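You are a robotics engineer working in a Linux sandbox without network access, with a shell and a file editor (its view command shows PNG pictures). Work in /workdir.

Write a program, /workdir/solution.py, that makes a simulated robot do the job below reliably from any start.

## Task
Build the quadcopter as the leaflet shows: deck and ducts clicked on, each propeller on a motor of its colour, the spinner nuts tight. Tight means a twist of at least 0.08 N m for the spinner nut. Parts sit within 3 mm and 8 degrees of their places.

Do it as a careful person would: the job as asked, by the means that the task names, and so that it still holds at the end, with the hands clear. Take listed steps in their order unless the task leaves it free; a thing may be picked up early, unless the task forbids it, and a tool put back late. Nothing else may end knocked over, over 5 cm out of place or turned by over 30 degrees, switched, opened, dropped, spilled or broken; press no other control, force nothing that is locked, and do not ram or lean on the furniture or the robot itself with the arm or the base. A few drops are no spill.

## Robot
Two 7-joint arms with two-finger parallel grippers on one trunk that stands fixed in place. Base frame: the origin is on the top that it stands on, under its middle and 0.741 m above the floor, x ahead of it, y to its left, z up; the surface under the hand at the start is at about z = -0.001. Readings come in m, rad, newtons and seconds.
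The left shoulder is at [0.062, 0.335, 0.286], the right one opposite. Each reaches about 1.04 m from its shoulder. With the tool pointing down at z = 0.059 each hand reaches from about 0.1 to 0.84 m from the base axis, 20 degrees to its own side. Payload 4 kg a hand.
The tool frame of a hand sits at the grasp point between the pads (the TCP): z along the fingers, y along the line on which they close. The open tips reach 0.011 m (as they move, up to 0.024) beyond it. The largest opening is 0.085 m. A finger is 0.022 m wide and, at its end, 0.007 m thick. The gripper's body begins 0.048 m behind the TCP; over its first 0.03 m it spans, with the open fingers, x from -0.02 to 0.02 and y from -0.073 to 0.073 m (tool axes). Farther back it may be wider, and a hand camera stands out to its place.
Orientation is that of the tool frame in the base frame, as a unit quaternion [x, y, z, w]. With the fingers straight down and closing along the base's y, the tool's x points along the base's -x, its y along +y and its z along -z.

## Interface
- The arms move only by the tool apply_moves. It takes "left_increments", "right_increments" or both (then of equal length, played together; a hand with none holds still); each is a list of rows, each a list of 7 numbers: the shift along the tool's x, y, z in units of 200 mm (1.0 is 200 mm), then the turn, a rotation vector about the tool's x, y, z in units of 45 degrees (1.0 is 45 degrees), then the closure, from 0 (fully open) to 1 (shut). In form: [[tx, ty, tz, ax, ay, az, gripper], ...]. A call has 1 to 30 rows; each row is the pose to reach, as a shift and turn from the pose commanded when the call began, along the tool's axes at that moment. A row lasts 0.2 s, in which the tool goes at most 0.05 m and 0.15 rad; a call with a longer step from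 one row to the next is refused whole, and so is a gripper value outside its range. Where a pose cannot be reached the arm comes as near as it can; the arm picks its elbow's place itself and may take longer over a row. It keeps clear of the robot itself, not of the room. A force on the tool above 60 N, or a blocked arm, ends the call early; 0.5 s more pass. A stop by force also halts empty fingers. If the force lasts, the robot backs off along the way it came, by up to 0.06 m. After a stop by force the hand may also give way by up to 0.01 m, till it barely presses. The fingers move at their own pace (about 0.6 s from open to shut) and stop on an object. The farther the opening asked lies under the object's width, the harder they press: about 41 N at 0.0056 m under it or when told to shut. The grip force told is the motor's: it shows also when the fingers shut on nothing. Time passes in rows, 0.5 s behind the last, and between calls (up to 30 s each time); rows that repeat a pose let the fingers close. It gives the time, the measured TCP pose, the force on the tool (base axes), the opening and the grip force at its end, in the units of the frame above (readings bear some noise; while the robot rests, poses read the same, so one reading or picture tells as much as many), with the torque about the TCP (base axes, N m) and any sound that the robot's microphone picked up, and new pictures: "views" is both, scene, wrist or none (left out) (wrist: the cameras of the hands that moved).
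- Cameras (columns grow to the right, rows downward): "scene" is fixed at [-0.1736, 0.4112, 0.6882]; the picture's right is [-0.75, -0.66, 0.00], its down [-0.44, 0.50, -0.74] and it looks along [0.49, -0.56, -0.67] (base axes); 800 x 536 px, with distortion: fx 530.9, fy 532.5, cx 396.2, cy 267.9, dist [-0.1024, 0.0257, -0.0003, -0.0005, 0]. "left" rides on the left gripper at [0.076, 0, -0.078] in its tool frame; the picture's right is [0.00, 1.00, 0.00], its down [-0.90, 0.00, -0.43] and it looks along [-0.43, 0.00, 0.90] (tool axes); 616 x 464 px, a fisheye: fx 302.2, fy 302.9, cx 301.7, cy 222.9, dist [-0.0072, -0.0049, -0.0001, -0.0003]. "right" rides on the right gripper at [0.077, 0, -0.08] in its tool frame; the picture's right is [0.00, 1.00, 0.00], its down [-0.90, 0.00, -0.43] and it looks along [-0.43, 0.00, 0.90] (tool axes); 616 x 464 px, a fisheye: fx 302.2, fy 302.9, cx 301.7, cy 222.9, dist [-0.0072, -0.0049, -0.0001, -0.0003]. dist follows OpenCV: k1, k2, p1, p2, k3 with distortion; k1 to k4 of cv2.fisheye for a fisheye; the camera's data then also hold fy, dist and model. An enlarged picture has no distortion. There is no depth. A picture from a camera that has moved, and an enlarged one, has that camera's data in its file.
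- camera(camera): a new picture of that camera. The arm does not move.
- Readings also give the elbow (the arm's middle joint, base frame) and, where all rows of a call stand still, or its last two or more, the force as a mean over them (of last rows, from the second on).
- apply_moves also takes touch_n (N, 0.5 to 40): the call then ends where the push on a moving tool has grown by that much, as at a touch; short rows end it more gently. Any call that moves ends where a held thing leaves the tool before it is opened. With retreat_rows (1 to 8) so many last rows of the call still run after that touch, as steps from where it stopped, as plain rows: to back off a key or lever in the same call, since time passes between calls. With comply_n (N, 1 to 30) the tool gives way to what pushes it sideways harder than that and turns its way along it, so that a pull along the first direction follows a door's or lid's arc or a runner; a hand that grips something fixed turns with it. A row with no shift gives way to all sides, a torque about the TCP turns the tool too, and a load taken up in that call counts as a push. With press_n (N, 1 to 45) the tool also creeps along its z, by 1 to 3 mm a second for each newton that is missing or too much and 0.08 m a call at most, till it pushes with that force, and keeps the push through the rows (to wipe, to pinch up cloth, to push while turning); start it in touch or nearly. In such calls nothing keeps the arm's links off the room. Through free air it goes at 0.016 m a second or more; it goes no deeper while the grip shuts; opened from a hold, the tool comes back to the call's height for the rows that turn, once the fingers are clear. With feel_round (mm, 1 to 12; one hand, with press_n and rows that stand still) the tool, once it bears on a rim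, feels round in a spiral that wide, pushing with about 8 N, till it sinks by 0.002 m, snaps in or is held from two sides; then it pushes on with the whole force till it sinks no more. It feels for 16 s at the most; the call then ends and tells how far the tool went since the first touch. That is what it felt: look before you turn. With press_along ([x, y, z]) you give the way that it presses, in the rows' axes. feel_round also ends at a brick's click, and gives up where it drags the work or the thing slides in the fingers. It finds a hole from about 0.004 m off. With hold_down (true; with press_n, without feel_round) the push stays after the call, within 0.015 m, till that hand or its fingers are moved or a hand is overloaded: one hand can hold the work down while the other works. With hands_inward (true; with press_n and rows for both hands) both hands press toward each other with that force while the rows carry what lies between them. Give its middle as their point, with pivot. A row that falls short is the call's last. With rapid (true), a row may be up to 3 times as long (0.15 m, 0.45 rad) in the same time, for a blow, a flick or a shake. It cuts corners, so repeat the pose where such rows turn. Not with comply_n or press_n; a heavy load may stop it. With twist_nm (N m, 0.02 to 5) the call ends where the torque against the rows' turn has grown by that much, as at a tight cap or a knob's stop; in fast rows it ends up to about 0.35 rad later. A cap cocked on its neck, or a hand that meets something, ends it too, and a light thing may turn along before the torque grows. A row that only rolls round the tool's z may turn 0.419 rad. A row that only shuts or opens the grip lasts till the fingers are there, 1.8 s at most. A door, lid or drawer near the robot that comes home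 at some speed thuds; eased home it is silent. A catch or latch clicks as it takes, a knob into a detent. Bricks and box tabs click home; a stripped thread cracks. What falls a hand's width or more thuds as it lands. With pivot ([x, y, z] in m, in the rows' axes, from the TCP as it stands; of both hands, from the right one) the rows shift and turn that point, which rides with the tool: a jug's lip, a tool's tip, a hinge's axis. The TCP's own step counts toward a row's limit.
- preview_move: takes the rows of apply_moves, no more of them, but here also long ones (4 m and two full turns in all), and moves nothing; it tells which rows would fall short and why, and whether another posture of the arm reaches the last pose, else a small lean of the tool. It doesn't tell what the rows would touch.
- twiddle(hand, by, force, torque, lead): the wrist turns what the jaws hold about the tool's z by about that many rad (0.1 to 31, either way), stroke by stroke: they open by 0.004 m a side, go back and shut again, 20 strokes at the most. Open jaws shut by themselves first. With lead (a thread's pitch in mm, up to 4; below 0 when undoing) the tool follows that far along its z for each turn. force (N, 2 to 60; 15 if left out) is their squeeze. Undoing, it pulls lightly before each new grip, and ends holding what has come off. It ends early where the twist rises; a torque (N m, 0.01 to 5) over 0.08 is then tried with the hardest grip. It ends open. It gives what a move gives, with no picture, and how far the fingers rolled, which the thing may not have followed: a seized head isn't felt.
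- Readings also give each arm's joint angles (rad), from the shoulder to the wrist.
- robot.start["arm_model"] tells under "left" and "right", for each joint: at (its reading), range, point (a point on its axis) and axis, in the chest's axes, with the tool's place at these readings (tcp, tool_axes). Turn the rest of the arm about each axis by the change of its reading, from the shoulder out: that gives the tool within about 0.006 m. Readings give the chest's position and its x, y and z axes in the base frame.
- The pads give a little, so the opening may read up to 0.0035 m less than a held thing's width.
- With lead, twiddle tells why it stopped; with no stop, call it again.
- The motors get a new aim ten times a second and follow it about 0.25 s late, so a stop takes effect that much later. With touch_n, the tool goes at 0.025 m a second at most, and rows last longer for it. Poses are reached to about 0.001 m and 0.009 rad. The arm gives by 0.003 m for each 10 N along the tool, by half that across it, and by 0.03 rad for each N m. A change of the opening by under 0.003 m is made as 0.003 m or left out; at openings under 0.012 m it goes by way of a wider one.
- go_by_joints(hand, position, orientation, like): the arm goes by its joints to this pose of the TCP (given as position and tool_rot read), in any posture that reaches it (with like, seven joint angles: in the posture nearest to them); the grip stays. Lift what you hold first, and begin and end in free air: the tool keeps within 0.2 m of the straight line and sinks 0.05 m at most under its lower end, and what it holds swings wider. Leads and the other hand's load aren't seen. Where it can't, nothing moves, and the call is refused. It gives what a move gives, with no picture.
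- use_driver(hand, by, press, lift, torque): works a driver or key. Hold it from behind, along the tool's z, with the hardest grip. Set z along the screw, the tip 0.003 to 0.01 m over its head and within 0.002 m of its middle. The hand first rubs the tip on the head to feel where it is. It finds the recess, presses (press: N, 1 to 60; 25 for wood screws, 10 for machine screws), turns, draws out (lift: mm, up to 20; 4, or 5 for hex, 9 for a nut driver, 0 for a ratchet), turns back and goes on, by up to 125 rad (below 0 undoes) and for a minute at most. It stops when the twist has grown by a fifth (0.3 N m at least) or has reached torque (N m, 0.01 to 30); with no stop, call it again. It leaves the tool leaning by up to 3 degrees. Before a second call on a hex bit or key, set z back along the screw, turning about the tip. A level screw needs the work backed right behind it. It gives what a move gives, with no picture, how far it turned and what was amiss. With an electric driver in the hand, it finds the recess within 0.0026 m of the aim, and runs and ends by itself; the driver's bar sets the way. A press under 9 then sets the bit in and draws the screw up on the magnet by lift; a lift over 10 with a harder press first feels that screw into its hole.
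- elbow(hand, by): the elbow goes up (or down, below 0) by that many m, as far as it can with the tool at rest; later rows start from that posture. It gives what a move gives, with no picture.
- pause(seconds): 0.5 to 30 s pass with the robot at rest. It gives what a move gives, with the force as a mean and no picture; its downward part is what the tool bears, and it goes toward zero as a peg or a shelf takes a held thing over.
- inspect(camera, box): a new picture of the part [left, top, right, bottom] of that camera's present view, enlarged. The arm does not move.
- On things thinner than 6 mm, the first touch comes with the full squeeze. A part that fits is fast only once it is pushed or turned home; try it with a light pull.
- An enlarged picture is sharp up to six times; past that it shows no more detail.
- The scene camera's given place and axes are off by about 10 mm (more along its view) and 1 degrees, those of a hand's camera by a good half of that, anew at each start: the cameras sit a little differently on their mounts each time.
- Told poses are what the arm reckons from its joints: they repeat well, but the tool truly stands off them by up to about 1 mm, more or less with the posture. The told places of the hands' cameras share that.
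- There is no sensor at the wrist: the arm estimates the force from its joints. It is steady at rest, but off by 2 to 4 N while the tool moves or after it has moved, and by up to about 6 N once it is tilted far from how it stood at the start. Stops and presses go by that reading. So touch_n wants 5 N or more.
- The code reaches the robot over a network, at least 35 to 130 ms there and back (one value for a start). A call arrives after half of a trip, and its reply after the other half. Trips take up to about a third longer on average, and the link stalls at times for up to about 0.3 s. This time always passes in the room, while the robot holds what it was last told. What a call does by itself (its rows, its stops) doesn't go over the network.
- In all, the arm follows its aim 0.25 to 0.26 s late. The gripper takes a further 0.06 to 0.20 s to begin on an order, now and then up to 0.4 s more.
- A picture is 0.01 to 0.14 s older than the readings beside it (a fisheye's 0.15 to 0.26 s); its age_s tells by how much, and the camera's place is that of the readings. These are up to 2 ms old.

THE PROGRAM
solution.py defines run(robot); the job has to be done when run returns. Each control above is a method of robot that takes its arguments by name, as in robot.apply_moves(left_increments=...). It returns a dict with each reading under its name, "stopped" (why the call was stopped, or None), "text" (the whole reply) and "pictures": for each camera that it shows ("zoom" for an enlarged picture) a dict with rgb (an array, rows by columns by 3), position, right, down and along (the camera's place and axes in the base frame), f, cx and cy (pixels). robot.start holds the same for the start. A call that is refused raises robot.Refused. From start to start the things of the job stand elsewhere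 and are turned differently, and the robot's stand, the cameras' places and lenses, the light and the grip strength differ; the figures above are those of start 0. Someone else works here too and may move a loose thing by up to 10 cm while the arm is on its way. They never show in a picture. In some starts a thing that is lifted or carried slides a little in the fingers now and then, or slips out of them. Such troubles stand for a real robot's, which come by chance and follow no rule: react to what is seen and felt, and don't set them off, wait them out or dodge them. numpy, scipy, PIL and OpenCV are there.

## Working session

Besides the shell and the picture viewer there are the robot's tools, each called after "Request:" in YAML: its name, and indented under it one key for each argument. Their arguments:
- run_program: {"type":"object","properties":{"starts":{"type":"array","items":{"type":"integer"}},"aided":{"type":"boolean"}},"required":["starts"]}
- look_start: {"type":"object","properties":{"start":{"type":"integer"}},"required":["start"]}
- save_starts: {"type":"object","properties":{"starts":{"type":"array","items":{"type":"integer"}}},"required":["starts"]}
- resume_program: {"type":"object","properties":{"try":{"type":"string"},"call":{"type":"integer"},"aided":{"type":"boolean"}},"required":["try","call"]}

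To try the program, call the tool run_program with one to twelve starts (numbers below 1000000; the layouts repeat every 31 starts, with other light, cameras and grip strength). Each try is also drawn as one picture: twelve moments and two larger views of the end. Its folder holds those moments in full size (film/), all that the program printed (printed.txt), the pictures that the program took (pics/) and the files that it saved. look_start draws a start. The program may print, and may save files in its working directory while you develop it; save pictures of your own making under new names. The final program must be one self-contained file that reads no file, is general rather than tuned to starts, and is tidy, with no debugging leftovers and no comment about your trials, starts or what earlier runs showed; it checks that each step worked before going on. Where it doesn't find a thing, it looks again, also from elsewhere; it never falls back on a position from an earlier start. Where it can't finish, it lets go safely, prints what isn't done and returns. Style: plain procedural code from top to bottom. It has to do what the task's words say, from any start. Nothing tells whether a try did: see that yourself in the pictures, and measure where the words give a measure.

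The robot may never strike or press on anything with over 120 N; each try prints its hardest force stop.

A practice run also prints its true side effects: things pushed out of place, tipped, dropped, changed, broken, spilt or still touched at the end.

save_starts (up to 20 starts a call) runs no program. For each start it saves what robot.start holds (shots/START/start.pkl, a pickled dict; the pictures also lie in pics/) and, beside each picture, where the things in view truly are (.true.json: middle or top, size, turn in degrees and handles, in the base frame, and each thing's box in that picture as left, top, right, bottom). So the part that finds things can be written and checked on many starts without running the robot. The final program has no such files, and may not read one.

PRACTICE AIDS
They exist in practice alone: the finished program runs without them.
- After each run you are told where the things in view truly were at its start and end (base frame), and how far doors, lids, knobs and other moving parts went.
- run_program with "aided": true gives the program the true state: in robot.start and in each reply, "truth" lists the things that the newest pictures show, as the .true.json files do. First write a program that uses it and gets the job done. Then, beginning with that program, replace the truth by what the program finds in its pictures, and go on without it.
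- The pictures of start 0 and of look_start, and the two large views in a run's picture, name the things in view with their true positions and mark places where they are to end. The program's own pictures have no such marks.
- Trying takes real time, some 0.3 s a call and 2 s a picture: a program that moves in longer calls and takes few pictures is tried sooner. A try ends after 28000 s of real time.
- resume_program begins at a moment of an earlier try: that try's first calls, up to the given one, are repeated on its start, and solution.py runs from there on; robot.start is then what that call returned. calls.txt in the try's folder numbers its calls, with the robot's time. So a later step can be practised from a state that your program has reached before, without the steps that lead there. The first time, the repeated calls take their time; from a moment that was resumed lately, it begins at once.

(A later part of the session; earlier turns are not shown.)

```bash
cd /workdir && cat src/e_arms.py
```

```text
# ---------------------------------------------------------------- what is known of the robot and the room

OVERHEAD = 76
LEAFLET = 240
SLIDE = 42
CELL = 4.0
CELLS = np.moveaxis(np.mgrid[-200:1000:CELL, -1000:760:CELL, 0:1], 0, 3)[:, :, 0]
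world = {}


def note(reply):
    """Keeps the readings of a reply."""
    world["readings"].update({key: value for key, value in reply.items() if key != "pictures"})
    heard = [line for line in reply["text"].splitlines() if line.startswith("heard")]
    world["snapped"] |= any("snap" in line or "click" in line for line in heard)
    return reply


def reading(hand, name):
    return np.array(world["readings"][f"{hand}_{name}"], float)


def tool_pose(hand):
    return shift(*1000 * reading(hand, "position")) @ turn(Rotation.from_quat(reading(hand, "tool_rot")).as_rotvec())


def opening_of(hand):
    return 1000 * float(reading(hand, "opening"))


def joints_of(hand):
    return reading(hand, "joint angles")


def other_hand(hand):
    return "left" if hand == "right" else "right"


def told_pose(picture):
    axes = Rotation.from_matrix(np.array([picture["right"], picture["down"], picture["along"]]).T)
    return shift(*1000 * np.array(picture["position"])) @ turn(axes.as_rotvec())


def set_up(robot):
    world.clear()
    world.update(robot=robot, readings={}, arms={}, views=[], fixtures=[], room=None, taken=[], slot=None, table=0.0,
                 snapped=False, foreign=np.False_, dice=np.random.default_rng(0))
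    world["things"] = [{"kind": name, "pose": None, "state": "lost", "faint": False, "failures": []}
                       for name, facts in KINDS.items() for _ in range(facts["count"])]
    note(robot.start)
    chest = shift(*1000 * np.array(robot.start["chest position"]))
    chest[:3, :3] = np.array(robot.start["chest axes"]).T
    for hand in HANDS:
        told, picture = robot.start["arm_model"][hand], robot.start["pictures"][hand]
        world["arms"][hand] = {
            "at": np.array(told["at"]), "range": np.array(told["range"]), "tool": tool_pose(hand), "aim": tool_pose(hand), "samples": 1,
            "points": apply(chest, 1000 * np.array(told["point"])), "axes": unit(np.array(told["axis"]) @ chest[:3, :3].T),
            "lens": picture, "mount": inverse(tool_pose(hand)) @ told_pose(picture), "error": np.eye(4),
            "cast": np.zeros(2), "wood": 0, "table": 0.0, "closure": 0.0, "load": None, "width": 0.0,
            "parked": False, "calibrated": False, "met": []}
        home = shift(290, 70, 340) @ pointing(0.3) if hand == "left" else shift(340, 80, 580) @ pointing(0.25, 0.35)
        world["arms"][hand]["home"] = posture(hand, shift(*shoulder_of(hand)[:2]) @ home)
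    world["fixtures"].append((stand_model(), HERE, 8))


# ---------------------------------------------------------------- reach

def forward(hand, joints):
    """For rows of joint angles: the tool's poses, and a point on each joint's axis with that axis."""
    arm = world["arms"][hand]
    change = np.atleast_2d(joints) - arm["at"]
    steps = np.tile(np.eye(4), (len(change), 7, 1, 1))
    steps[..., :3, :3] = Rotation.from_rotvec((change[..., None] * arm["axes"]).reshape(-1, 3)).as_matrix().reshape(-1, 7, 3, 3)
    steps[..., :3, 3] = arm["points"] - np.einsum("nkij,kj->nki", steps[..., :3, :3], arm["points"])
    for k in range(1, 7):
        steps[:, k] = steps[:, k - 1] @ steps[:, k]
    points = np.einsum("nkij,kj->nki", steps[..., :3, :3], arm["points"]) + steps[..., :3, 3]
    return steps[:, 6] @ arm["tool"], points, np.einsum("nkij,kj->nki", steps[..., :3, :3], arm["axes"])


def shoulder_of(hand):
    points = world["arms"][hand]["points"]
    return np.r_[points[0, :2], points[1, 2]]


def in_reach(hand, pose):
    wrist = apply(pose, -309.5 * Z) - shoulder_of(hand)
    return 262 < np.linalg.norm(wrist) < 722 and np.hypot(*wrist[:2]) > 150


def rough_postures(hand, pose):
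    """The two postures with the elbow up that bring the tool near a pose, the one with the easier wrist first."""
    wrist = apply(pose, -309.5 * Z) - shoulder_of(hand)
    span, sense = np.linalg.norm(wrist), np.sign(world["arms"][hand]["axes"][0, 2])
    lean = np.arccos(wrist[2] / span) - np.arccos((421 ** 2 + span ** 2 - 314 ** 2) / (2 * 421 * span))
    arm = [sense * np.arctan2(wrist[1], wrist[0]), lean, 0, np.arccos((span ** 2 - 421 ** 2 - 314 ** 2) / (2 * 421 * 314))]
    rest = inverse(forward(hand, arm + [0, 0, 0])[0][0]) @ pose
    rolls, pitch = -sense * np.arctan2([rest[1, 2], rest[2, 1]], [rest[0, 2], -rest[2, 0]]), np.arccos(np.clip(rest[2, 2], -1, 1))
    both = np.r_[arm, rolls[0], -pitch, rolls[1]], np.r_[arm, wrap(rolls[0] + PI), pitch, wrap(rolls[1] + PI)]
    return sorted(both, key=lambda joints: abs(joints[4]) - 0.5 * np.sign(joints[5]))


def limits_of(hand):
    return world["arms"][hand]["range"].T + np.outer([1, -1], [0.12, 0.05, 1.5, 0.04, 0.4, 0.06, 0.15])


def posture(hand, pose, like=None, swivel=0.0):
    """Joint angles that put the tool at the pose, or None: like some given ones, or else with the elbow up and swivelled."""
    if not in_reach(hand, pose):
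        return None
    limits, firmness = limits_of(hand), np.array([0, 0, 1, 0, 0.08, 0, 0])
    for joints in rough_postures(hand, pose) if like is None else [like]:
        if (np.abs(np.clip(joints, *limits) - joints) > 0.3 + abs(swivel)).any():
            continue
        wish = swivel * np.eye(7)[2] if like is None else like
        for _ in range(20):
            tool, points, axes = (value[0] for value in forward(hand, joints))
            error = np.r_[(pose[:3, 3] - tool[:3, 3]) / 300, rotvec_of(pose @ inverse(tool))]
            jacobian = np.hstack([np.cross(axes, tool[:3, 3] - points) / 300, axes]).T
            step = np.linalg.solve(jacobian.T @ jacobian + 2e-4 * np.diag(firmness + 0.1),
                                   jacobian.T @ error + 2e-4 * firmness * (wish - joints))
            joints = joints + step * min(1, 0.5 / (np.abs(step).max() + 1e-9))
            if np.abs(step).max() < 0.004:
                break
        joints = wrap(joints) if like is None else joints
        if np.abs(np.clip(joints, *limits) - joints).max() <= (0 if like is None else 0.025) and np.linalg.norm(error) < 0.01:
            return joints
    return None


def pointing(yaw, tilt=0.0):
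    """The tool pointing down with its camera toward yaw; a tilt above zero brings the camera on top."""
    return turn(Z * yaw) @ turn(X * PI) @ turn(Y * tilt)


# ---------------------------------------------------------------- keeping clear

def tip_reach(opening):
    """How far the finger tips stand beyond the TCP."""
    return np.sqrt(57.15 ** 2 - (opening / 2 - 5.4) ** 2) - 32.4


def hand_balls(opening):
    """Balls (x, y, z, radius) that fill the gripper in the tool's axes."""
    half, tip, balls = opening / 2, tip_reach(opening), []
    for side in (-1, 1):
        balls += [(x, side * (half + y), tip - 1, 1) for x in (-10, -5, 0, 5, 10) for y in (1, 6)]
        balls += [(x, side * (half + 3.5), tip - z, 3.5) for x in (-7.5, 7.5) for z in (5, 11, 18, 26, 34)]
        balls += [(0, side * (half + 7.5), tip - z, 6) for z in (10, 20, 30)]
        balls += [(x, side * (half + 9), tip - 45, 8.5) for x in (-9, 9)]
        for x, y, z in np.linspace((7, half + 25, tip - 51), (10, min(56 + half / 4, 64), -62 - 0.54 * half), 5):
            balls += [(x, side * y, z, 8.5), (-x, side * y, z, 8.5)]
        balls += [(0, side * 45, -77, 15), (0, side * (half / 2 + 10), -58, 20), (0, side * 23, -85, 22), (57, side * 30, -155, 22)]
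    balls += [(-41, 0, -93, 20), (-41, 0, -112, 20), (81, 0, -98, 22), (55, 0, -114, 12), (57, 0, -155, 22)]
    return np.array(balls + [(0, 0, -z, 41) for z in (125, 160, 200, 240, 275)], float)


def balls_on_tool(tools, opening, load=None):
    """For rows of tool poses: the centres of the balls that fill the gripper and outline its load, and their radii.

    The load is a thing and its pose in the tool's axes.
    """
    balls, tools = hand_balls(opening), np.asarray(tools)
    if load:
        rim = apply(load[1], model_of(load[0]["kind"])["edges"][::5, :3])
        balls = np.vstack([balls, np.c_[rim, np.zeros(len(rim))]])
    return np.einsum("nij,kj->nki", tools[:, :3, :3], balls[:, :3]) + tools[:, None, :3, 3], balls[:, 3]


def balls_on_links(hand, joints):
    """For rows of joint angles: the centres of the balls that fill the arm, and their radii; the last twelve are its base."""
    _, points, axes = forward(hand, joints)
    centres, radii = [], []
    for joint, radius in ((5, 42), (3, 50), (1, 50)):
        centres += [points[:, [joint]] + side * 22 * axes[:, [joint]] for side in (-1, 1)]
        radii += [radius] * 2
        if joint > 1:
            centres += [points[:, [joint]] * (1 - t) + points[:, [joint - 2]] * t for t in np.arange(1, 7) / 7]
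            radii += [radius] * 6
    centres += [np.tile([*shoulder_of(hand)[:2], z], (len(points), 1, 1)) for z in range(240, 0, -30)]
    return np.concatenate(centres, 1), np.array(radii + [49] * 8)


def arm_balls(hand, joints, opening):
    """The balls of the gripper and the arm together."""
    parts = balls_on_tool(forward(hand, joints)[0], opening), balls_on_links(hand, joints)
    return tuple(np.hstack(values) for values in zip(*parts))


def distance_to(model, pose, points):
    local = apply(inverse(pose), points)
    nearest = np.full(len(points), 1e4)
    for at, hx, hy, corner, z0, z1, wall in model["solids"]:
        x, y, z = apply(at, local).T
        dx, dy, dz = np.abs(x) - hx, np.abs(y) - hy, np.maximum(z0 - z, z - z1)
        side = np.hypot(np.maximum(dx, 0), np.maximum(dy, 0)) + np.minimum(np.maximum(dx, dy), 0) - corner
        side = np.maximum(side, -side - wall)
        nearest = np.minimum(nearest, np.hypot(np.maximum(side, 0), np.maximum(dz, 0)) + np.minimum(np.maximum(side, dz), 0))
    return nearest


def stand_model():
    """The camera mast between the arms and the plates under them."""
    model = new_model()
    add_solid(model, HERE, 112, 112, 56, -20, 100)
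    add_solid(model, shift(-30), 190, 64, 10, 60, 135)
    add_solid(model, shift(0, 0, 80) @ turn(-Y * 15 * DEG), 60, 60, 30, 0, 700)
    add_solid(model, shift(-130), 200, 200, 30, 700, 950)
    for hand in HANDS:
        add_solid(model, shift(*shoulder_of(hand)[:2]), 92, 92, 0, -20, -4)
    return finished(model)


def middle_of(thing, pose=None):
    return apply(thing["pose"] if pose is None else pose, KINDS[thing["kind"]]["height"] / 2 * Z)


def on_map(values, points):
    return ndimage.map_coordinates(values, ((points - CELLS[0, 0])[:, :2] / CELL).T, order=1, mode="nearest")


def room_distance(points):
    """The distance to the walls, to the leaflets that lean back from the bare top, and to whatever else stands on it."""
    room, height = world["room"], points[:, 2] - world["table"]
    if room is None:
        return height - 280
    depth, side = (points @ room["axes"])[:, :2].T
    leaning = on_map(room["leaflets"], points + (10 - 0.57 * np.clip(height, 0, 270))[:, None] * room["axes"][:, 0]) - 1
    return np.min([side - room["right"] + 2, room["back"] - depth + 2, np.maximum(leaning, height - 275),
                   np.maximum(on_map(room["clutter"], points), height - 135)], axis=0)


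def room_round(hand, points, sizes, ignore, berth, rival_joints, floor):
    """The room (mm) that balls of a hand or its arm have beyond the berth. Below zero is too near.

    The other arm counts as parked unless its joint angles are given. Floor is a least height over the table.
    """
    room = np.minimum(points[:, 2] - world["arms"][hand]["table"] - floor + 2, room_distance(points)) - berth
    for model, pose, margin in world["fixtures"]:
        room = np.minimum(room, distance_to(model, pose, points) - max(margin, min(berth, 8)))
    for thing in things_of(None, "loose") + things_of(None, "seated") * all(skipped["kind"] != "frame" for skipped in ignore):
        if not any(thing is skipped for skipped in ignore):
            near = np.linalg.norm(points - middle_of(thing), axis=1) < KINDS[thing["kind"]]["radius"] + sizes + berth + 30
            if near.any():
                room[near] = np.minimum(room[near], distance_to(KINDS[thing["kind"]]["model"], thing["pose"], points[near]) - berth)
    rival = other_hand(hand)
    theirs, radii = arm_balls(rival, world["arms"][rival]["home"] if rival_joints is None else rival_joints, opening_of(rival))
    apart = cdist(points, theirs[0, radii > 8]) - radii[radii > 8]
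    return np.minimum(room, apart.min(1) - 30) - sizes


def hand_room(hand, tools, opening, load=None, ignore=(), berth=1.0, rival_joints=None, floor=0.0):
    """For rows of tool poses: the room that the gripper and its load have."""
    centres, radii = balls_on_tool(tools, opening, load)
    points, sizes = centres.reshape(-1, 3), np.tile(radii + 1.5 * (radii > 8), len(centres))
    offsets = points - shoulder_of(hand)
    base = np.minimum(np.hypot(np.hypot(*offsets.T[:2]), np.maximum(offsets[:, 2], 0)) - 52, np.linalg.norm(offsets, axis=1) - 80)
    room = room_round(hand, points, sizes, [*ignore, *(load or ())[:1]], berth, rival_joints, floor)
    return np.minimum(room, base - sizes - berth).reshape(len(centres), -1).min(1)


def arm_room(hand, joints, berth=1.0, rival_joints=None):
    """For rows of joint angles: the room that the arm's links have; postures in which it has met something are barred."""
    centres, radii = balls_on_links(hand, joints)
    sizes = np.tile(radii[:-12] + 20, len(centres))
    room = room_round(hand, centres[:, :-12].reshape(-1, 3), sizes, (), berth, rival_joints, 0).reshape(len(centres), -1)
    barred = [np.linalg.norm(centres - met, axis=2).max(1) - 50 for met in world["arms"][hand]["met"]]
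    return np.min([room.min(1), *barred], axis=0)


def free_posture(hand, poses, berth=1.0):
    """Joint angles for the first of some nearby poses, from which the arm's links stay clear in all of them; or None."""
    for swivel in (0, 0.4, -0.4, 0.8, -0.8, 1.2, -1.2) if all(in_reach(hand, pose) for pose in poses) else ():
        first = posture(hand, poses[0], swivel=swivel)
        if first is not None and arm_room(hand, first, berth)[0] >= 0:
            others = [posture(hand, pose, first) for pose in poses[1:]]
            if all(joints is not None and arm_room(hand, joints, berth)[0] >= 0 for joints in others):
                return first
    return None


def clear_posture(hand, poses, opening, load=None, ignore=(), berth=1.0):
    """Like free_posture, but the hand has to be clear too."""
    if all(in_reach(hand, pose) for pose in poses) and hand_room(hand, poses, opening, load, ignore, berth).min() >= 0:
        return free_posture(hand, poses, berth)
    return None


def can_glide(hand, pose, ignore=()):
    """Whether hand and arm stay clear if they go on from where they are to a nearby pose."""
    joints = posture(hand, pose, joints_of(hand))
    return (joints is not None and arm_room(hand, joints)[0] > -10
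            and hand_room(hand, [pose], opening_of(hand), ignore=ignore)[0] > -2)


def between(a, b):
    return np.linspace(a, b, int(np.abs((b - a) * [1, 1, 0.6, 1, 0.6, 0.6, 0.25]).max() / 0.03) + 3)


def detours(hand, ends):
    """Postures to head for from either end of a way, by turns: first above and behind the ends, then ever farther off."""
    tools, dice = forward(hand, ends)[0], world["dice"]
    for (up, back), k in itertools.product(((60, 0), (160, 0), (30, 60), (60, 150)), range(2)):
        yield posture(hand, shift(0, 0, up) @ tools[k] @ shift(0, 0, -back), ends[k])
    for spread in np.linspace(0.3, 1.2, 70):
        for k in range(2):
            aside = spread * np.r_[dice.normal(0, 100, 2), dice.uniform(20, 300), dice.normal(0, 0.4, 3)]
            yield posture(hand, nudged(tools[k], aside), ends[k])
        for k in range(2):
            yield ends[k] + spread * dice.normal(0, 0.6, 7)
        for k in range(2):
            mixture = np.clip(dice.uniform(-0.5, 1.3, 7), 0, 1)
            yield ends[k] + mixture * ((ends[1 - k] if dice.uniform() < 0.5 else world["arms"][hand]["home"]) - ends[k])


def find_route(hand, goal):
    """Postures from the present one to the goal with a free straight way from each to the next, or None.

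    The way stays high and gives everything a wide berth, except near an end that is itself low or tight.
    """
    ends, rival, opening, load = [joints_of(hand), goal], joints_of(other_hand(hand)), opening_of(hand), world["arms"][hand]["load"]

    def room(path):
        tools = forward(hand, path)[0]
        centres, radii = balls_on_tool(tools, opening, load)
        height = (centres[..., 2] - radii).min(1) - world["table"] - OVERHEAD
        return np.c_[hand_room(hand, tools, opening, load, (), 10, rival), arm_room(hand, path, 10, rival), height], tools[:, :3, 3]

    def farthest(a, b):
        path = between(a, b)
        spare, places = room(path)
        least = tight - [1.5, 3, 10] + np.maximum(cdist(places, end_places)[..., None] - [150, 150, 0], 0) * [0.06, 0.06, 0.7]
        blocked = np.flatnonzero((spare < np.minimum(least.min(1), 0)).any(1))
        return b if not len(blocked) else path[blocked[0] - 2] if blocked[0] > 2 else None

    def grow(tree, toward):
        way = min(tree, key=lambda way: np.linalg.norm((way[-1] - toward) * [1, 1.5, 0.6, 1, 0.6, 0.6, 0.25]))
        reached = farthest(way[-1], toward)
        if reached is not None:
            tree.append([*way, reached])
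        return reached

    tight, end_places = room(ends)
    if farthest(*ends) is goal:
        return ends
    trees = [[[end]] for end in ends]
    for k, joints in enumerate(detours(hand, ends)):
        node = None if joints is None else grow(trees[k % 2], np.clip(joints, *limits_of(hand)))
        if node is not None and grow(trees[1 - k % 2], node) is node:
            ahead, route = trees[0][-1][1:] + trees[1][-1][-2::-1], ends[:1]
            while ahead:
                skip = next((n for n in range(len(ahead) - 1, 0, -1) if farthest(route[-1], ahead[n]) is ahead[n]), 0)
                route, ahead = [*route, ahead[skip]], ahead[skip + 1:]
            return route
    return None


# ---------------------------------------------------------------- moving

def track_aim(hand, aim=None):
    """Keeps up with the commanded pose, from which rows count; aim is where the last call should have left it.

    The joints move in steps, so the readings scatter round that pose and are averaged.
    """
    arm, told = world["arms"][hand], tool_pose(hand)
    if aim is None or gap(aim, told)[0] > 1.6 or gap(aim, told)[1] > 0.012:
        arm.update(aim=told, samples=0)
    else:
        arm["samples"] = min(arm["samples"] + 1, 3 if gap(aim, arm["aim"])[0] > 100 else 6)
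        arm["aim"] = nudged(aim, np.r_[told[:3, 3] - aim[:3, 3], rotvec_of(told @ inverse(aim))] / arm["samples"])


def send(hand, poses, **options):
    """Takes the tool through the poses; the reply tells if it was stopped."""
    arm = world["arms"][hand]
    for first in range(0, len(poses), 30):
        part = poses[first:first + 30]
        steps = [inverse(arm["aim"]) @ pose for pose in part]
        rows = [np.r_[step[:3, 3] / 200, rotvec_of(step) / (PI / 4), arm["closure"]].tolist() for step in steps]
        reply = note(world["robot"].apply_moves(**{f"{hand}_increments": rows}, **options))
        track_aim(hand, None if reply["stopped"] or "press_n" in options else part[-1])
        if reply["stopped"] or gap(tool_pose(hand), part[-1])[0] > 8 or gap(tool_pose(hand), part[-1])[1] > 0.03:
            break
    return reply


def glide(hand, pose, step=15.0, **options):
    """Goes to the pose in a straight line, by so many mm a row."""
    start = world["arms"][hand]["aim"]
    distance, angle = gap(start, pose)
    count = int(max(distance / step, angle / 0.1)) + 1
    motion = np.r_[pose[:3, 3] - start[:3, 3], rotvec_of(pose @ inverse(start))]
    return send(hand, [nudged(start, motion * (k + 1) / count) for k in range(count)] + [pose], **options)


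def arrive(hand, pose, step=8.0):
    return not glide(hand, pose, step)["stopped"] and gap(tool_pose(hand), pose)[0] < 2


def set_opening(hand, opening):
    arm = world["arms"][hand]
    arm["closure"] = float(np.clip(1 - opening / 85.5, 0, 1))
    return send(hand, [arm["aim"]])


def swing(hand, joints, pose=None):
    """Goes to a posture by the joints, in stages so short that the tool stays near a straight line."""
    start = joints_of(hand)
    tools = forward(hand, np.linspace(start, joints, 9))[0]
    places, pose = tools[:, :3, 3], tools[-1] if pose is None else pose
    if np.linalg.norm(places - np.linspace(places[0], places[-1], 9), axis=1).max() > 140 or places[:, 2].min() < places[::8, 2].min() - 30:
        return swing(hand, (start + joints) / 2) and swing(hand, joints, pose)
    try:
        reply = note(world["robot"].go_by_joints(hand=hand, position=(pose[:3, 3] / 1000).tolist(), like=joints.tolist(),
                                                 orientation=Rotation.from_matrix(pose[:3, :3]).as_quat().tolist()))
    except world["robot"].Refused:
        if np.abs(joints - start).max() > 0.6:
            return swing(hand, (start + joints) / 2) and swing(hand, joints, pose)
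        return not send(hand, [*forward(hand, between(start, joints))[0], pose])["stopped"] and gap(tool_pose(hand), pose)[0] < 2
    track_aim(hand, None if reply["stopped"] else pose)
    if reply["stopped"] and "left the tool" not in reply["stopped"]:
        world["arms"][hand]["met"].append(balls_on_links(hand, joints_of(hand) + 0.1 * unit(joints - start))[0])
    return not reply["stopped"]


def travel(hand, pose, *onward):
    """Takes the tool to a pose in free air, ready to glide onward, along a way that keeps clear of everything known."""
    world["arms"][hand]["parked"] = False
    ready = free_posture(hand, [*onward, pose])
    goal = None if ready is None else posture(hand, pose, ready)
    route = None if goal is None else find_route(hand, goal)
    return route is not None and all(swing(hand, joints) for joints in route[1:-1]) and swing(hand, goal, pose)


def park(hand):
    """Puts an arm where it is out of the other one's way."""
    arm = world["arms"][hand]
    if not arm["parked"]:
        arm["parked"] = travel(hand, forward(hand, arm["home"])[0][0])
    return arm["parked"]
```

```bash
cd /workdir && cat src/g_survey.py
```

```text
# ---------------------------------------------------------------- mapping the table

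def grown(mask, margin):
    """A mask of the map widened by so many mm, or narrowed if they are below zero."""
    if margin < 0:
        return ~grown(~mask, -margin)
    return cv2.distanceTransform((~mask).astype(np.uint8), cv2.DIST_L2, 5) <= margin / CELL + 0.01


def without_specks(mask, least):
    _, labels, stats, _ = cv2.connectedComponentsWithStats(mask.astype(np.uint8))
    return mask & (stats[labels, cv2.CC_STAT_AREA] >= least)


def unhidden(hand, camera, points, joints):
    """Which points a hand's camera sees past its fingers, the mast and the arms, whose postures are given."""
    eye, pixels = camera["pose"][:3, 3], project(camera, points)
    seen = in_picture(camera, pixels, 3) & (np.linalg.norm(pixels - [camera["cx"], camera["cy"]], axis=1) < camera["f"])
    seen[seen] = ~hidden(points[seen], eye, [*camera["bodies"], world["fixtures"][0][:2]])
    for arm in HANDS:
        centres, radii = arm_balls(arm, joints[arm], 85)
        large = radii > (40 if arm == hand else 8)
        offsets = centres[0, large] - eye
        along = unit(points[seen] - eye) @ offsets.T
        seen[seen] = ~((along > 0) & ((offsets ** 2).sum(1) - along ** 2 < (radii[large] + 3) ** 2)).any(1)
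    return seen


def chart(view):
    """Lays a wide picture out on the map: which cells it shows, and which of them are bare wood."""
    arm = world["arms"][view["hand"]]
    view.update(pose=view["told"] @ arm["error"], table=arm["table"], doubt=0 if arm["calibrated"] else 12)
    cells, eye = CELLS + arm["table"] * Z, view["pose"][:3, 3]
    distance = np.linalg.norm(cells - eye, axis=2)
    seen = distance < min(1.6 * eye[2], 570)
    seen[seen] = unhidden(view["hand"], view, cells[seen], view["joints"])
    light = view["rgb"].max(2)
    even = np.abs(np.log((light + 12.0) / (cv2.medianBlur(light, 11) + 12.0))) < 0.3
    strange = without_specks(~((colour_mask(view, "wood") > 0) & even), 16)
    view.update(pixels=project(view, cells).astype(np.float32), seen=seen, explained=view.get("explained", False) & seen,
                weight=(grown(seen, -12 - view["doubt"]) * (400 / distance) ** 6).astype(np.float32))
    view["bare"] = seen & (sample(cv2.blur(strange.astype(np.float32), (3, 3)), view["pixels"]) < 0.2)


def shadow_of(view, model, pose):
    """The cells that a body covers in a wide picture."""
    eye, mask = view["pose"][:3, 3], np.zeros(CELLS.shape[:2], np.uint8)
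    ring = np.array([(np.cos(a), np.sin(a), 0) for a in (np.arange(16) + 0.5) * PI / 8])
    for at, hx, hy, corner, z0, z1, _ in model["solids"]:
        rim = np.sign(ring) * [hx, hy, 0] + corner * ring
        rays = apply(pose @ inverse(at), np.vstack([rim + z0 * Z, rim + z1 * Z])) - eye
        if rays[:, 2].max() < -20:
            cells = (eye + rays * (view["table"] - eye[2]) / rays[:, 2:] - CELLS[0, 0]) / CELL
            cv2.fillConvexPoly(mask, cv2.convexHull(np.round(cells[:, 1::-1]).astype(np.int32)), 1)
    return mask > 0


def covered_cells(view):
    """The cells that the known parts cover in a wide picture."""
    mask = np.zeros_like(view["seen"])
    for thing in things_of(None, "loose", "seated"):
        mask |= shadow_of(view, KINDS[thing["kind"]]["model"], thing["pose"])
    return mask


def room_axes(rim):
    """The directions of the walls, from the cells where the bare top ends."""
    def sharpness(yaw):
        counts = [np.histogram(values, 800, (-1200, 1200))[0] for values in (rim @ turn(Z * yaw)[:3, :2]).T]
        return (ndimage.gaussian_filter1d(np.array(counts, float), 1.5) ** 2).sum()

    return turn(Z * max(np.arange(-25, 25, 0.25) * DEG, key=sharpness))[:3, :3]


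def extremes(pick, lanes, values, mask, default):
    """For each lane of the map, the least or greatest value among its cells in the mask."""
    result = np.full(lanes.max() + 1, float(default))
    pick.at(result, lanes[mask], values[mask])
    return result


def draw_map():
    """Works out the walls, the leaflets and the clutter from all wide pictures; what was not seen counts as taken."""
    views, footprints = world["views"], np.zeros(CELLS.shape[:2], bool)
    doubt = max(view["doubt"] for view in views)
    for view in views:
        known = [covered_cells(view)] + [shadow_of(view, model, pose) for model, pose, _ in world["fixtures"][1:]]
        view["explained"] |= grown(np.any(known, axis=0), 12 + view["doubt"]) & view["seen"]
    for thing in things_of(None, "loose", "seated"):
        footprints |= shadow_of({"pose": shift(0, 0, 1e5), "table": 0}, KINDS[thing["kind"]]["model"], thing["pose"])
    seen, bare = (np.any([view[key] for view in views], axis=0) for key in ("seen", "bare"))
    safe = sum(view["weight"] * (grown(view["bare"] | view["explained"], -6 - view["doubt"]) - 0.5) for view in views) > 0
    top = ndimage.binary_fill_holes(without_specks(grown(grown(bare | footprints, -8), 8), 1200))
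    axes = room_axes(CELLS[top & grown(seen & ~top, CELL)])
    depth, side = np.moveaxis(CELLS @ axes[:, :2], 2, 0)
    rows, columns = (np.round((values - values.min()) / CELL).astype(int) for values in (depth, side))
    front, back = np.sort(depth[top])[[25, -25]]
    right = np.percentile(extremes(np.minimum, rows, side, top, 1e4)[np.unique(rows[top])], 25)
    right = min(right, shoulder_of("right") @ axes[:, 1] - 100)
    farthest = ndimage.grey_closing(extremes(np.maximum, columns, depth, top, front), 31)
    first_gap = extremes(np.minimum, columns, depth, ~top & (depth > back - LEAFLET), 1e4)
    open_top = depth < ndimage.grey_closing(np.minimum(first_gap, back), 15)[columns]
    safe |= (depth > back - LEAFLET) & grown(bare | np.any([view["explained"] for view in views], axis=0), -6)
    stand = distance_to(*world["fixtures"][0][:2], CELLS.reshape(-1, 3)).reshape(seen.shape) < 24
    clutter = grown(open_top & (depth > front) & (side > right), -20 - doubt) & ~safe & ~stand
    clutter &= grown(seen, -32) | (CELLS[..., 0] > 150)
    clutter &= grown(without_specks(clutter, 70), 80)
    leaflets = ~open_top & (side > right + 70) & (depth < back - 45)
    if world["slot"] is not None:
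        leaflets = (leaflets | ndimage.shift(leaflets, SLIDE / CELL * axes[:2, 1], order=0)) & (side > world["slot"])
    world["room"] = {"axes": axes, "front": front, "right": right, "back": back,
                     "inside": (depth > front) & (depth < farthest[columns]) & (side > right),
                     "leaflets": ndimage.distance_transform_edt(~leaflets, (0.87 * CELL, CELL)),
                     "clutter": CELL * ndimage.distance_transform_edt(~clutter)}


# ---------------------------------------------------------------- finding the parts

def candidates(view, name):
    """The places where a wide picture shows something of such a part's size and colour, the nearest first.

    An upright nut mirrors the wood and shows only as a speck, which counts where it has wood all round.
    """
    facts, eye, known = KINDS[name], view["pose"][:3, 3], grown(covered_cells(view), 4)
    unknown = grown(view["seen"], -8) & world["room"]["inside"] & ~known & ~world["foreign"]
    coloured, wood = (sample(colour_mask(view, colour), view["pixels"]) > 127 for colour in (facts["colour"], "wood"))
    level, spots = apply(facts["rests"][0], facts["height"] / 2 * Z)[2], []
    for mask, smoothing in ((~view["bare"], CELL), (coloured, 0 if facts["model"]["mirror"] else CELL)):
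        solid = grown(grown(ndimage.binary_fill_holes(mask & unknown), -smoothing), smoothing)
        count, labels, stats, centres = cv2.connectedComponentsWithStats(solid.astype(np.uint8))
        for k in range(1, count):
            spot, area = CELLS[0, 0] + np.r_[CELL * centres[k, ::-1], view["table"]], stats[k, cv2.CC_STAT_AREA] * CELL ** 2
            spot += (eye - spot) * level / (eye - spot)[2]
            if facts["area"][0] < area < facts["area"][1] and all(np.linalg.norm(spot - other) > 12 for other in spots):
                patch = labels == k
                ring = grown(patch, 14) & ~grown(patch, 4)
                apart = view["bare"][ring].mean() > 0.4 and area > 150 or (wood | known)[ring].mean() > 0.9
                if apart and coloured[patch].mean() > 0.1:
                    spots.append(spot)
    return sorted(spots, key=lambda spot: np.linalg.norm(spot - eye))


def recognise(view, thing, spot, reach=8):
    """Tells from an enlarged picture whether the part lies at a spot, and if so notes its pose."""
    name, arm = thing["kind"], world["arms"][view["hand"]]
    facts, model, eye = KINDS[name], model_of(name), view["pose"][:3, 3]
    step, starts, others = np.clip(facts["radius"] / 16, 1.2, 4), [], neighbours(thing, spot)
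    for rest in facts["rests"] if arm["calibrated"] else facts["rests"][:1]:
        middle = apply(rest, facts["height"] / 2 * Z)
        centre = spot + (eye - spot) * (arm["table"] + middle[2] - spot[2]) / (eye - spot)[2]
        period = 2 * PI / (facts["symmetry"] if abs(rest[2, 2]) > 0.9 else 1)
        yaws = np.arange(0, period, 1.8 * step / facts["radius"])
        starts += search(model, [shift(*centre) @ turn(Z * yaw) @ shift(*-middle) @ rest for yaw in yaws], view,
                         0.2 * facts["radius"] + reach, step, others=others)
    spread = (4, 4, 0.2, 0.1, 0.1, 8) if arm["calibrated"] else (8, 8, 6, 0.7, 0.7, 8)
    found = best_fit(model, starts, [view], spread, others=others, reaches=(step + 1, 1.5, 0.9, 0.55, 0.35))
    if not agrees(found, 0.55 + 1.2 / facts["radius"]) or found["colours"] < 0.35:
        return False
    if any(np.linalg.norm(middle_of(twin) - middle_of(thing, found["pose"])) < 12 for twin in things_of(name, "loose", "seated")):
        return False
    thing.update(state="loose", view=view, faint=found["edges"] < 0.62 + 2.8 / facts["radius"] and np.linalg.norm(eye - spot) > 280)
    move_thing(thing, found["pose"])
    return True


def still_there(hand, thing, reach):
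    """Measures a loose part. If it is not as it was noted, looks whether it has rolled or tipped over close by."""
    if sight(hand, thing, reach):
        return True
    thing["state"] = "lost"
    recognise(close_up(hand, middle_of(thing), 1.2 * KINDS[thing["kind"]]["radius"] + 30), thing, middle_of(thing), 25)
    return False


def envelope(name):
    model, size = new_model(), KINDS[name]["radius"] + 3
    add_solid(model, HERE, 2 * size, 2 * size, size, -3, KINDS[name]["height"] + 3)
    return finished(model)


def wide_view(hand):
    picture = world["robot"].camera(camera=hand)["pictures"][hand]
    balance(hand, picture)
    view = view_of(hand, picture)
    view["joints"] = {arm: joints_of(arm) for arm in HANDS}
    view["bodies"] += [(envelope(thing["kind"]), thing["pose"]) for thing in things_of(None, "held")]
    chart(view)
    world["views"].append(view)
    return view


def take_stock(hand):
    """Takes a wide picture, adds it to the map and looks in it for the parts that are missing."""
    view = wide_view(hand)
    draw_map()
    for name in KINDS:
        for spot in candidates(view, name)[:8] if things_of(name, "lost") else ():
            known = on_map(covered_cells(view).astype(float), spot[None])[0] > 0.5
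            if things_of(name, "lost") and not known:
                recognise(close_up(hand, spot, 1.2 * KINDS[name]["radius"] + 8), things_of(name, "lost")[0], spot)
    draw_map()


def look_at(spot, distance, twist=0.0):
    """Points a hand's camera at a spot on the table and takes stock from there; twist varies the side it looks from.

    Returns the hand that looked, if any.
    """
    loaded = [hand for hand in HANDS if world["arms"][hand]["load"]]
    around = spot + np.array([(x, y, 0) for x in (-70, 0, 70) for y in (-70, 0, 70)])
    stands = []
    for hand, yaw, tilt in itertools.product(loaded or HANDS, range(-135, 136, 45), (0, 15, -15, 30, -30, 42, -42)):
        bearing = np.arctan2(*(spot - shoulder_of(hand))[1::-1])
        cost = abs(tilt) / 15 + abs(yaw * DEG - twist) / 2 + 1.5 * world["arms"][hand]["parked"]
        cost -= 3 * world["arms"][hand]["calibrated"]
        stands.append((cost, hand, shift(*spot) @ pointing(bearing + yaw * DEG, tilt * DEG) @ shift(0, 0, -distance)))
    tries = 0
    for _, hand, stand in sorted(stands, key=lambda entry: entry[0]):
        joints = {hand: clear_posture(hand, [stand], 85, world["arms"][hand]["load"], berth=20 if world["arms"][hand]["calibrated"] else 35),
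                  other_hand(hand): world["arms"][other_hand(hand)]["home"]}
        if joints[hand] is None or unhidden(hand, {**camera_at(hand, stand), "bodies": []}, around, joints).mean() < 0.5:
            continue
        if park(other_hand(hand)) and travel(hand, stand):
            if not loaded:
                set_opening(hand, 85.5)
            take_stock(hand)
            return hand
        tries += 1
        if tries == 3:
            break
    return None


def place_of(thing):
    return np.r_[middle_of(thing)[:2], world["table"]]


def confirm():
    """Takes a closer look at the parts that were recognised only faintly, from afar."""
    for thing in things_of(None) * 3 if any(arm["calibrated"] for arm in world["arms"].values()) else ():
        if thing["faint"] and thing["state"] == "loose":
            thing.update(state="lost", faint=False)
            if not (look_at(place_of(thing), 130) or look_at(place_of(thing), 220)):
                thing["state"] = "loose"


def sweep(twist, whole):
    """Looks over the table from the wall on the right leftward: all of it, or only till nothing is missing."""
    visited = []
    confirm()
    while whole or things_of(None, "lost"):
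        room = world["room"]
        depths = room["front"] + 150, max(room["back"] - LEAFLET, room["front"] + 480)
        spots = [room["axes"] @ [depth, room["right"] + 110 + 220 * k, world["table"]] for k in range(4) for depth in depths[::(-1) ** k]]
        spots = [spot for spot in spots if all(np.linalg.norm(spot - before) > 110 for before in visited)]
        if not spots:
            break
        visited.append(spots[0])
        look_at(spots[0], 310, twist)
        confirm()


def look_round(thing):
    """Looks for a part round the place where it was, from several sides."""
    for distance in (230, 310, 150):
        if thing["state"] == "lost" and thing["pose"] is not None:
            hand = look_at(place_of(thing), distance, wrap(2.0 * len(world["views"]), 4.6))
            if hand and thing["state"] == "lost" and thing["kind"] == "frame":
                recognise(close_up(hand, middle_of(thing), 210), thing, middle_of(thing), 95)


def find_lost():
    """Looks for the parts that are not where they were: first round there, then all over the table."""
    for thing in things_of(None, "lost"):
        look_round(thing)
    sweep(wrap(2.0 * len(world["views"]), 4.6), False)


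def reconsider(hand):
    """Reads a camera's earlier pictures again, once its mount is known."""
    for thing in things_of(None, "loose"):
        view = thing["view"]
        if view["hand"] == hand:
            middle = apply(inverse(view["pose"]), middle_of(thing))
            view["pose"], thing["state"] = view["told"] @ world["arms"][hand]["error"], "lost"
            recognise(view, thing, apply(view["pose"], middle))
    for view in world["views"]:
        chart(view)
    draw_map()


def add_holder():
    """Notes the wooden board with pegs that the propellers come on."""
    pegs = np.array([thing["pose"][:3, 3] for name in ("orange", "green") for thing in things_of(name, "loose")
                     if thing["pose"][2, 3] > world["table"] + 8])
    if len(pegs) > 1:
        along = np.linalg.svd(pegs - pegs.mean(0))[2][0]
        pose = shift(*pegs.mean(0)[:2], world["table"]) @ turn(Z * np.arctan2(along[1], along[0]))
        model = new_model()
        add_solid(model, HERE, 2 * np.abs(apply(inverse(pose), pegs)[:, 0]).max() + 42, 88, 0, 0, 8)
        for x, y, _ in apply(inverse(pose), pegs):
            add_solid(model, shift(x, y), 6, 6, 3, 8, 28)
        world["fixtures"].append((finished(model), pose, 1))


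def survey():
    """Maps the table, beginning high over its middle, finds the parts and calibrates the cameras on a duct."""
    for hand in HANDS:
        balance(hand, world["robot"].start["pictures"][hand])
        glide(hand, shift(0, 0, max(0, 320 - tool_pose(hand)[2, 3])) @ tool_pose(hand))
    park("left")
    for yaw in (60, 0, -70):
        if travel("right", shift(*shoulder_of("right")[:2]) @ shift(260, 270, 610) @ pointing(yaw * DEG, 22 * DEG) @ shift(0, 0, 310)):
            wide_view("right")
    if not world["views"]:
        return
    draw_map()
    sweep(0.0, True)
    for hand in ("right", "left") * 2:
        ducts = things_of("duct", "loose")
        places = np.array([middle_of(duct) for duct in ducts]).reshape(-1, 3)
        reach = np.linalg.norm((places - shoulder_of(hand))[:, :2], axis=1)
        for k in np.argsort(0.3 * np.abs(reach - 430) - np.minimum(room_distance(places), 220)):
            if not world["arms"][hand]["calibrated"] and calibrate(hand, ducts[k]):
                reconsider(hand)
        sweep(1.2, False)
    add_holder()
    if not things_of(None, "lost"):
        leftmost = max(middle_of(thing)[1] for thing in things_of(None))
        world["foreign"] = grown(world["room"]["clutter"] == 0, 8) | (CELLS[..., 1] > max(leftmost, 200) + 250)
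```

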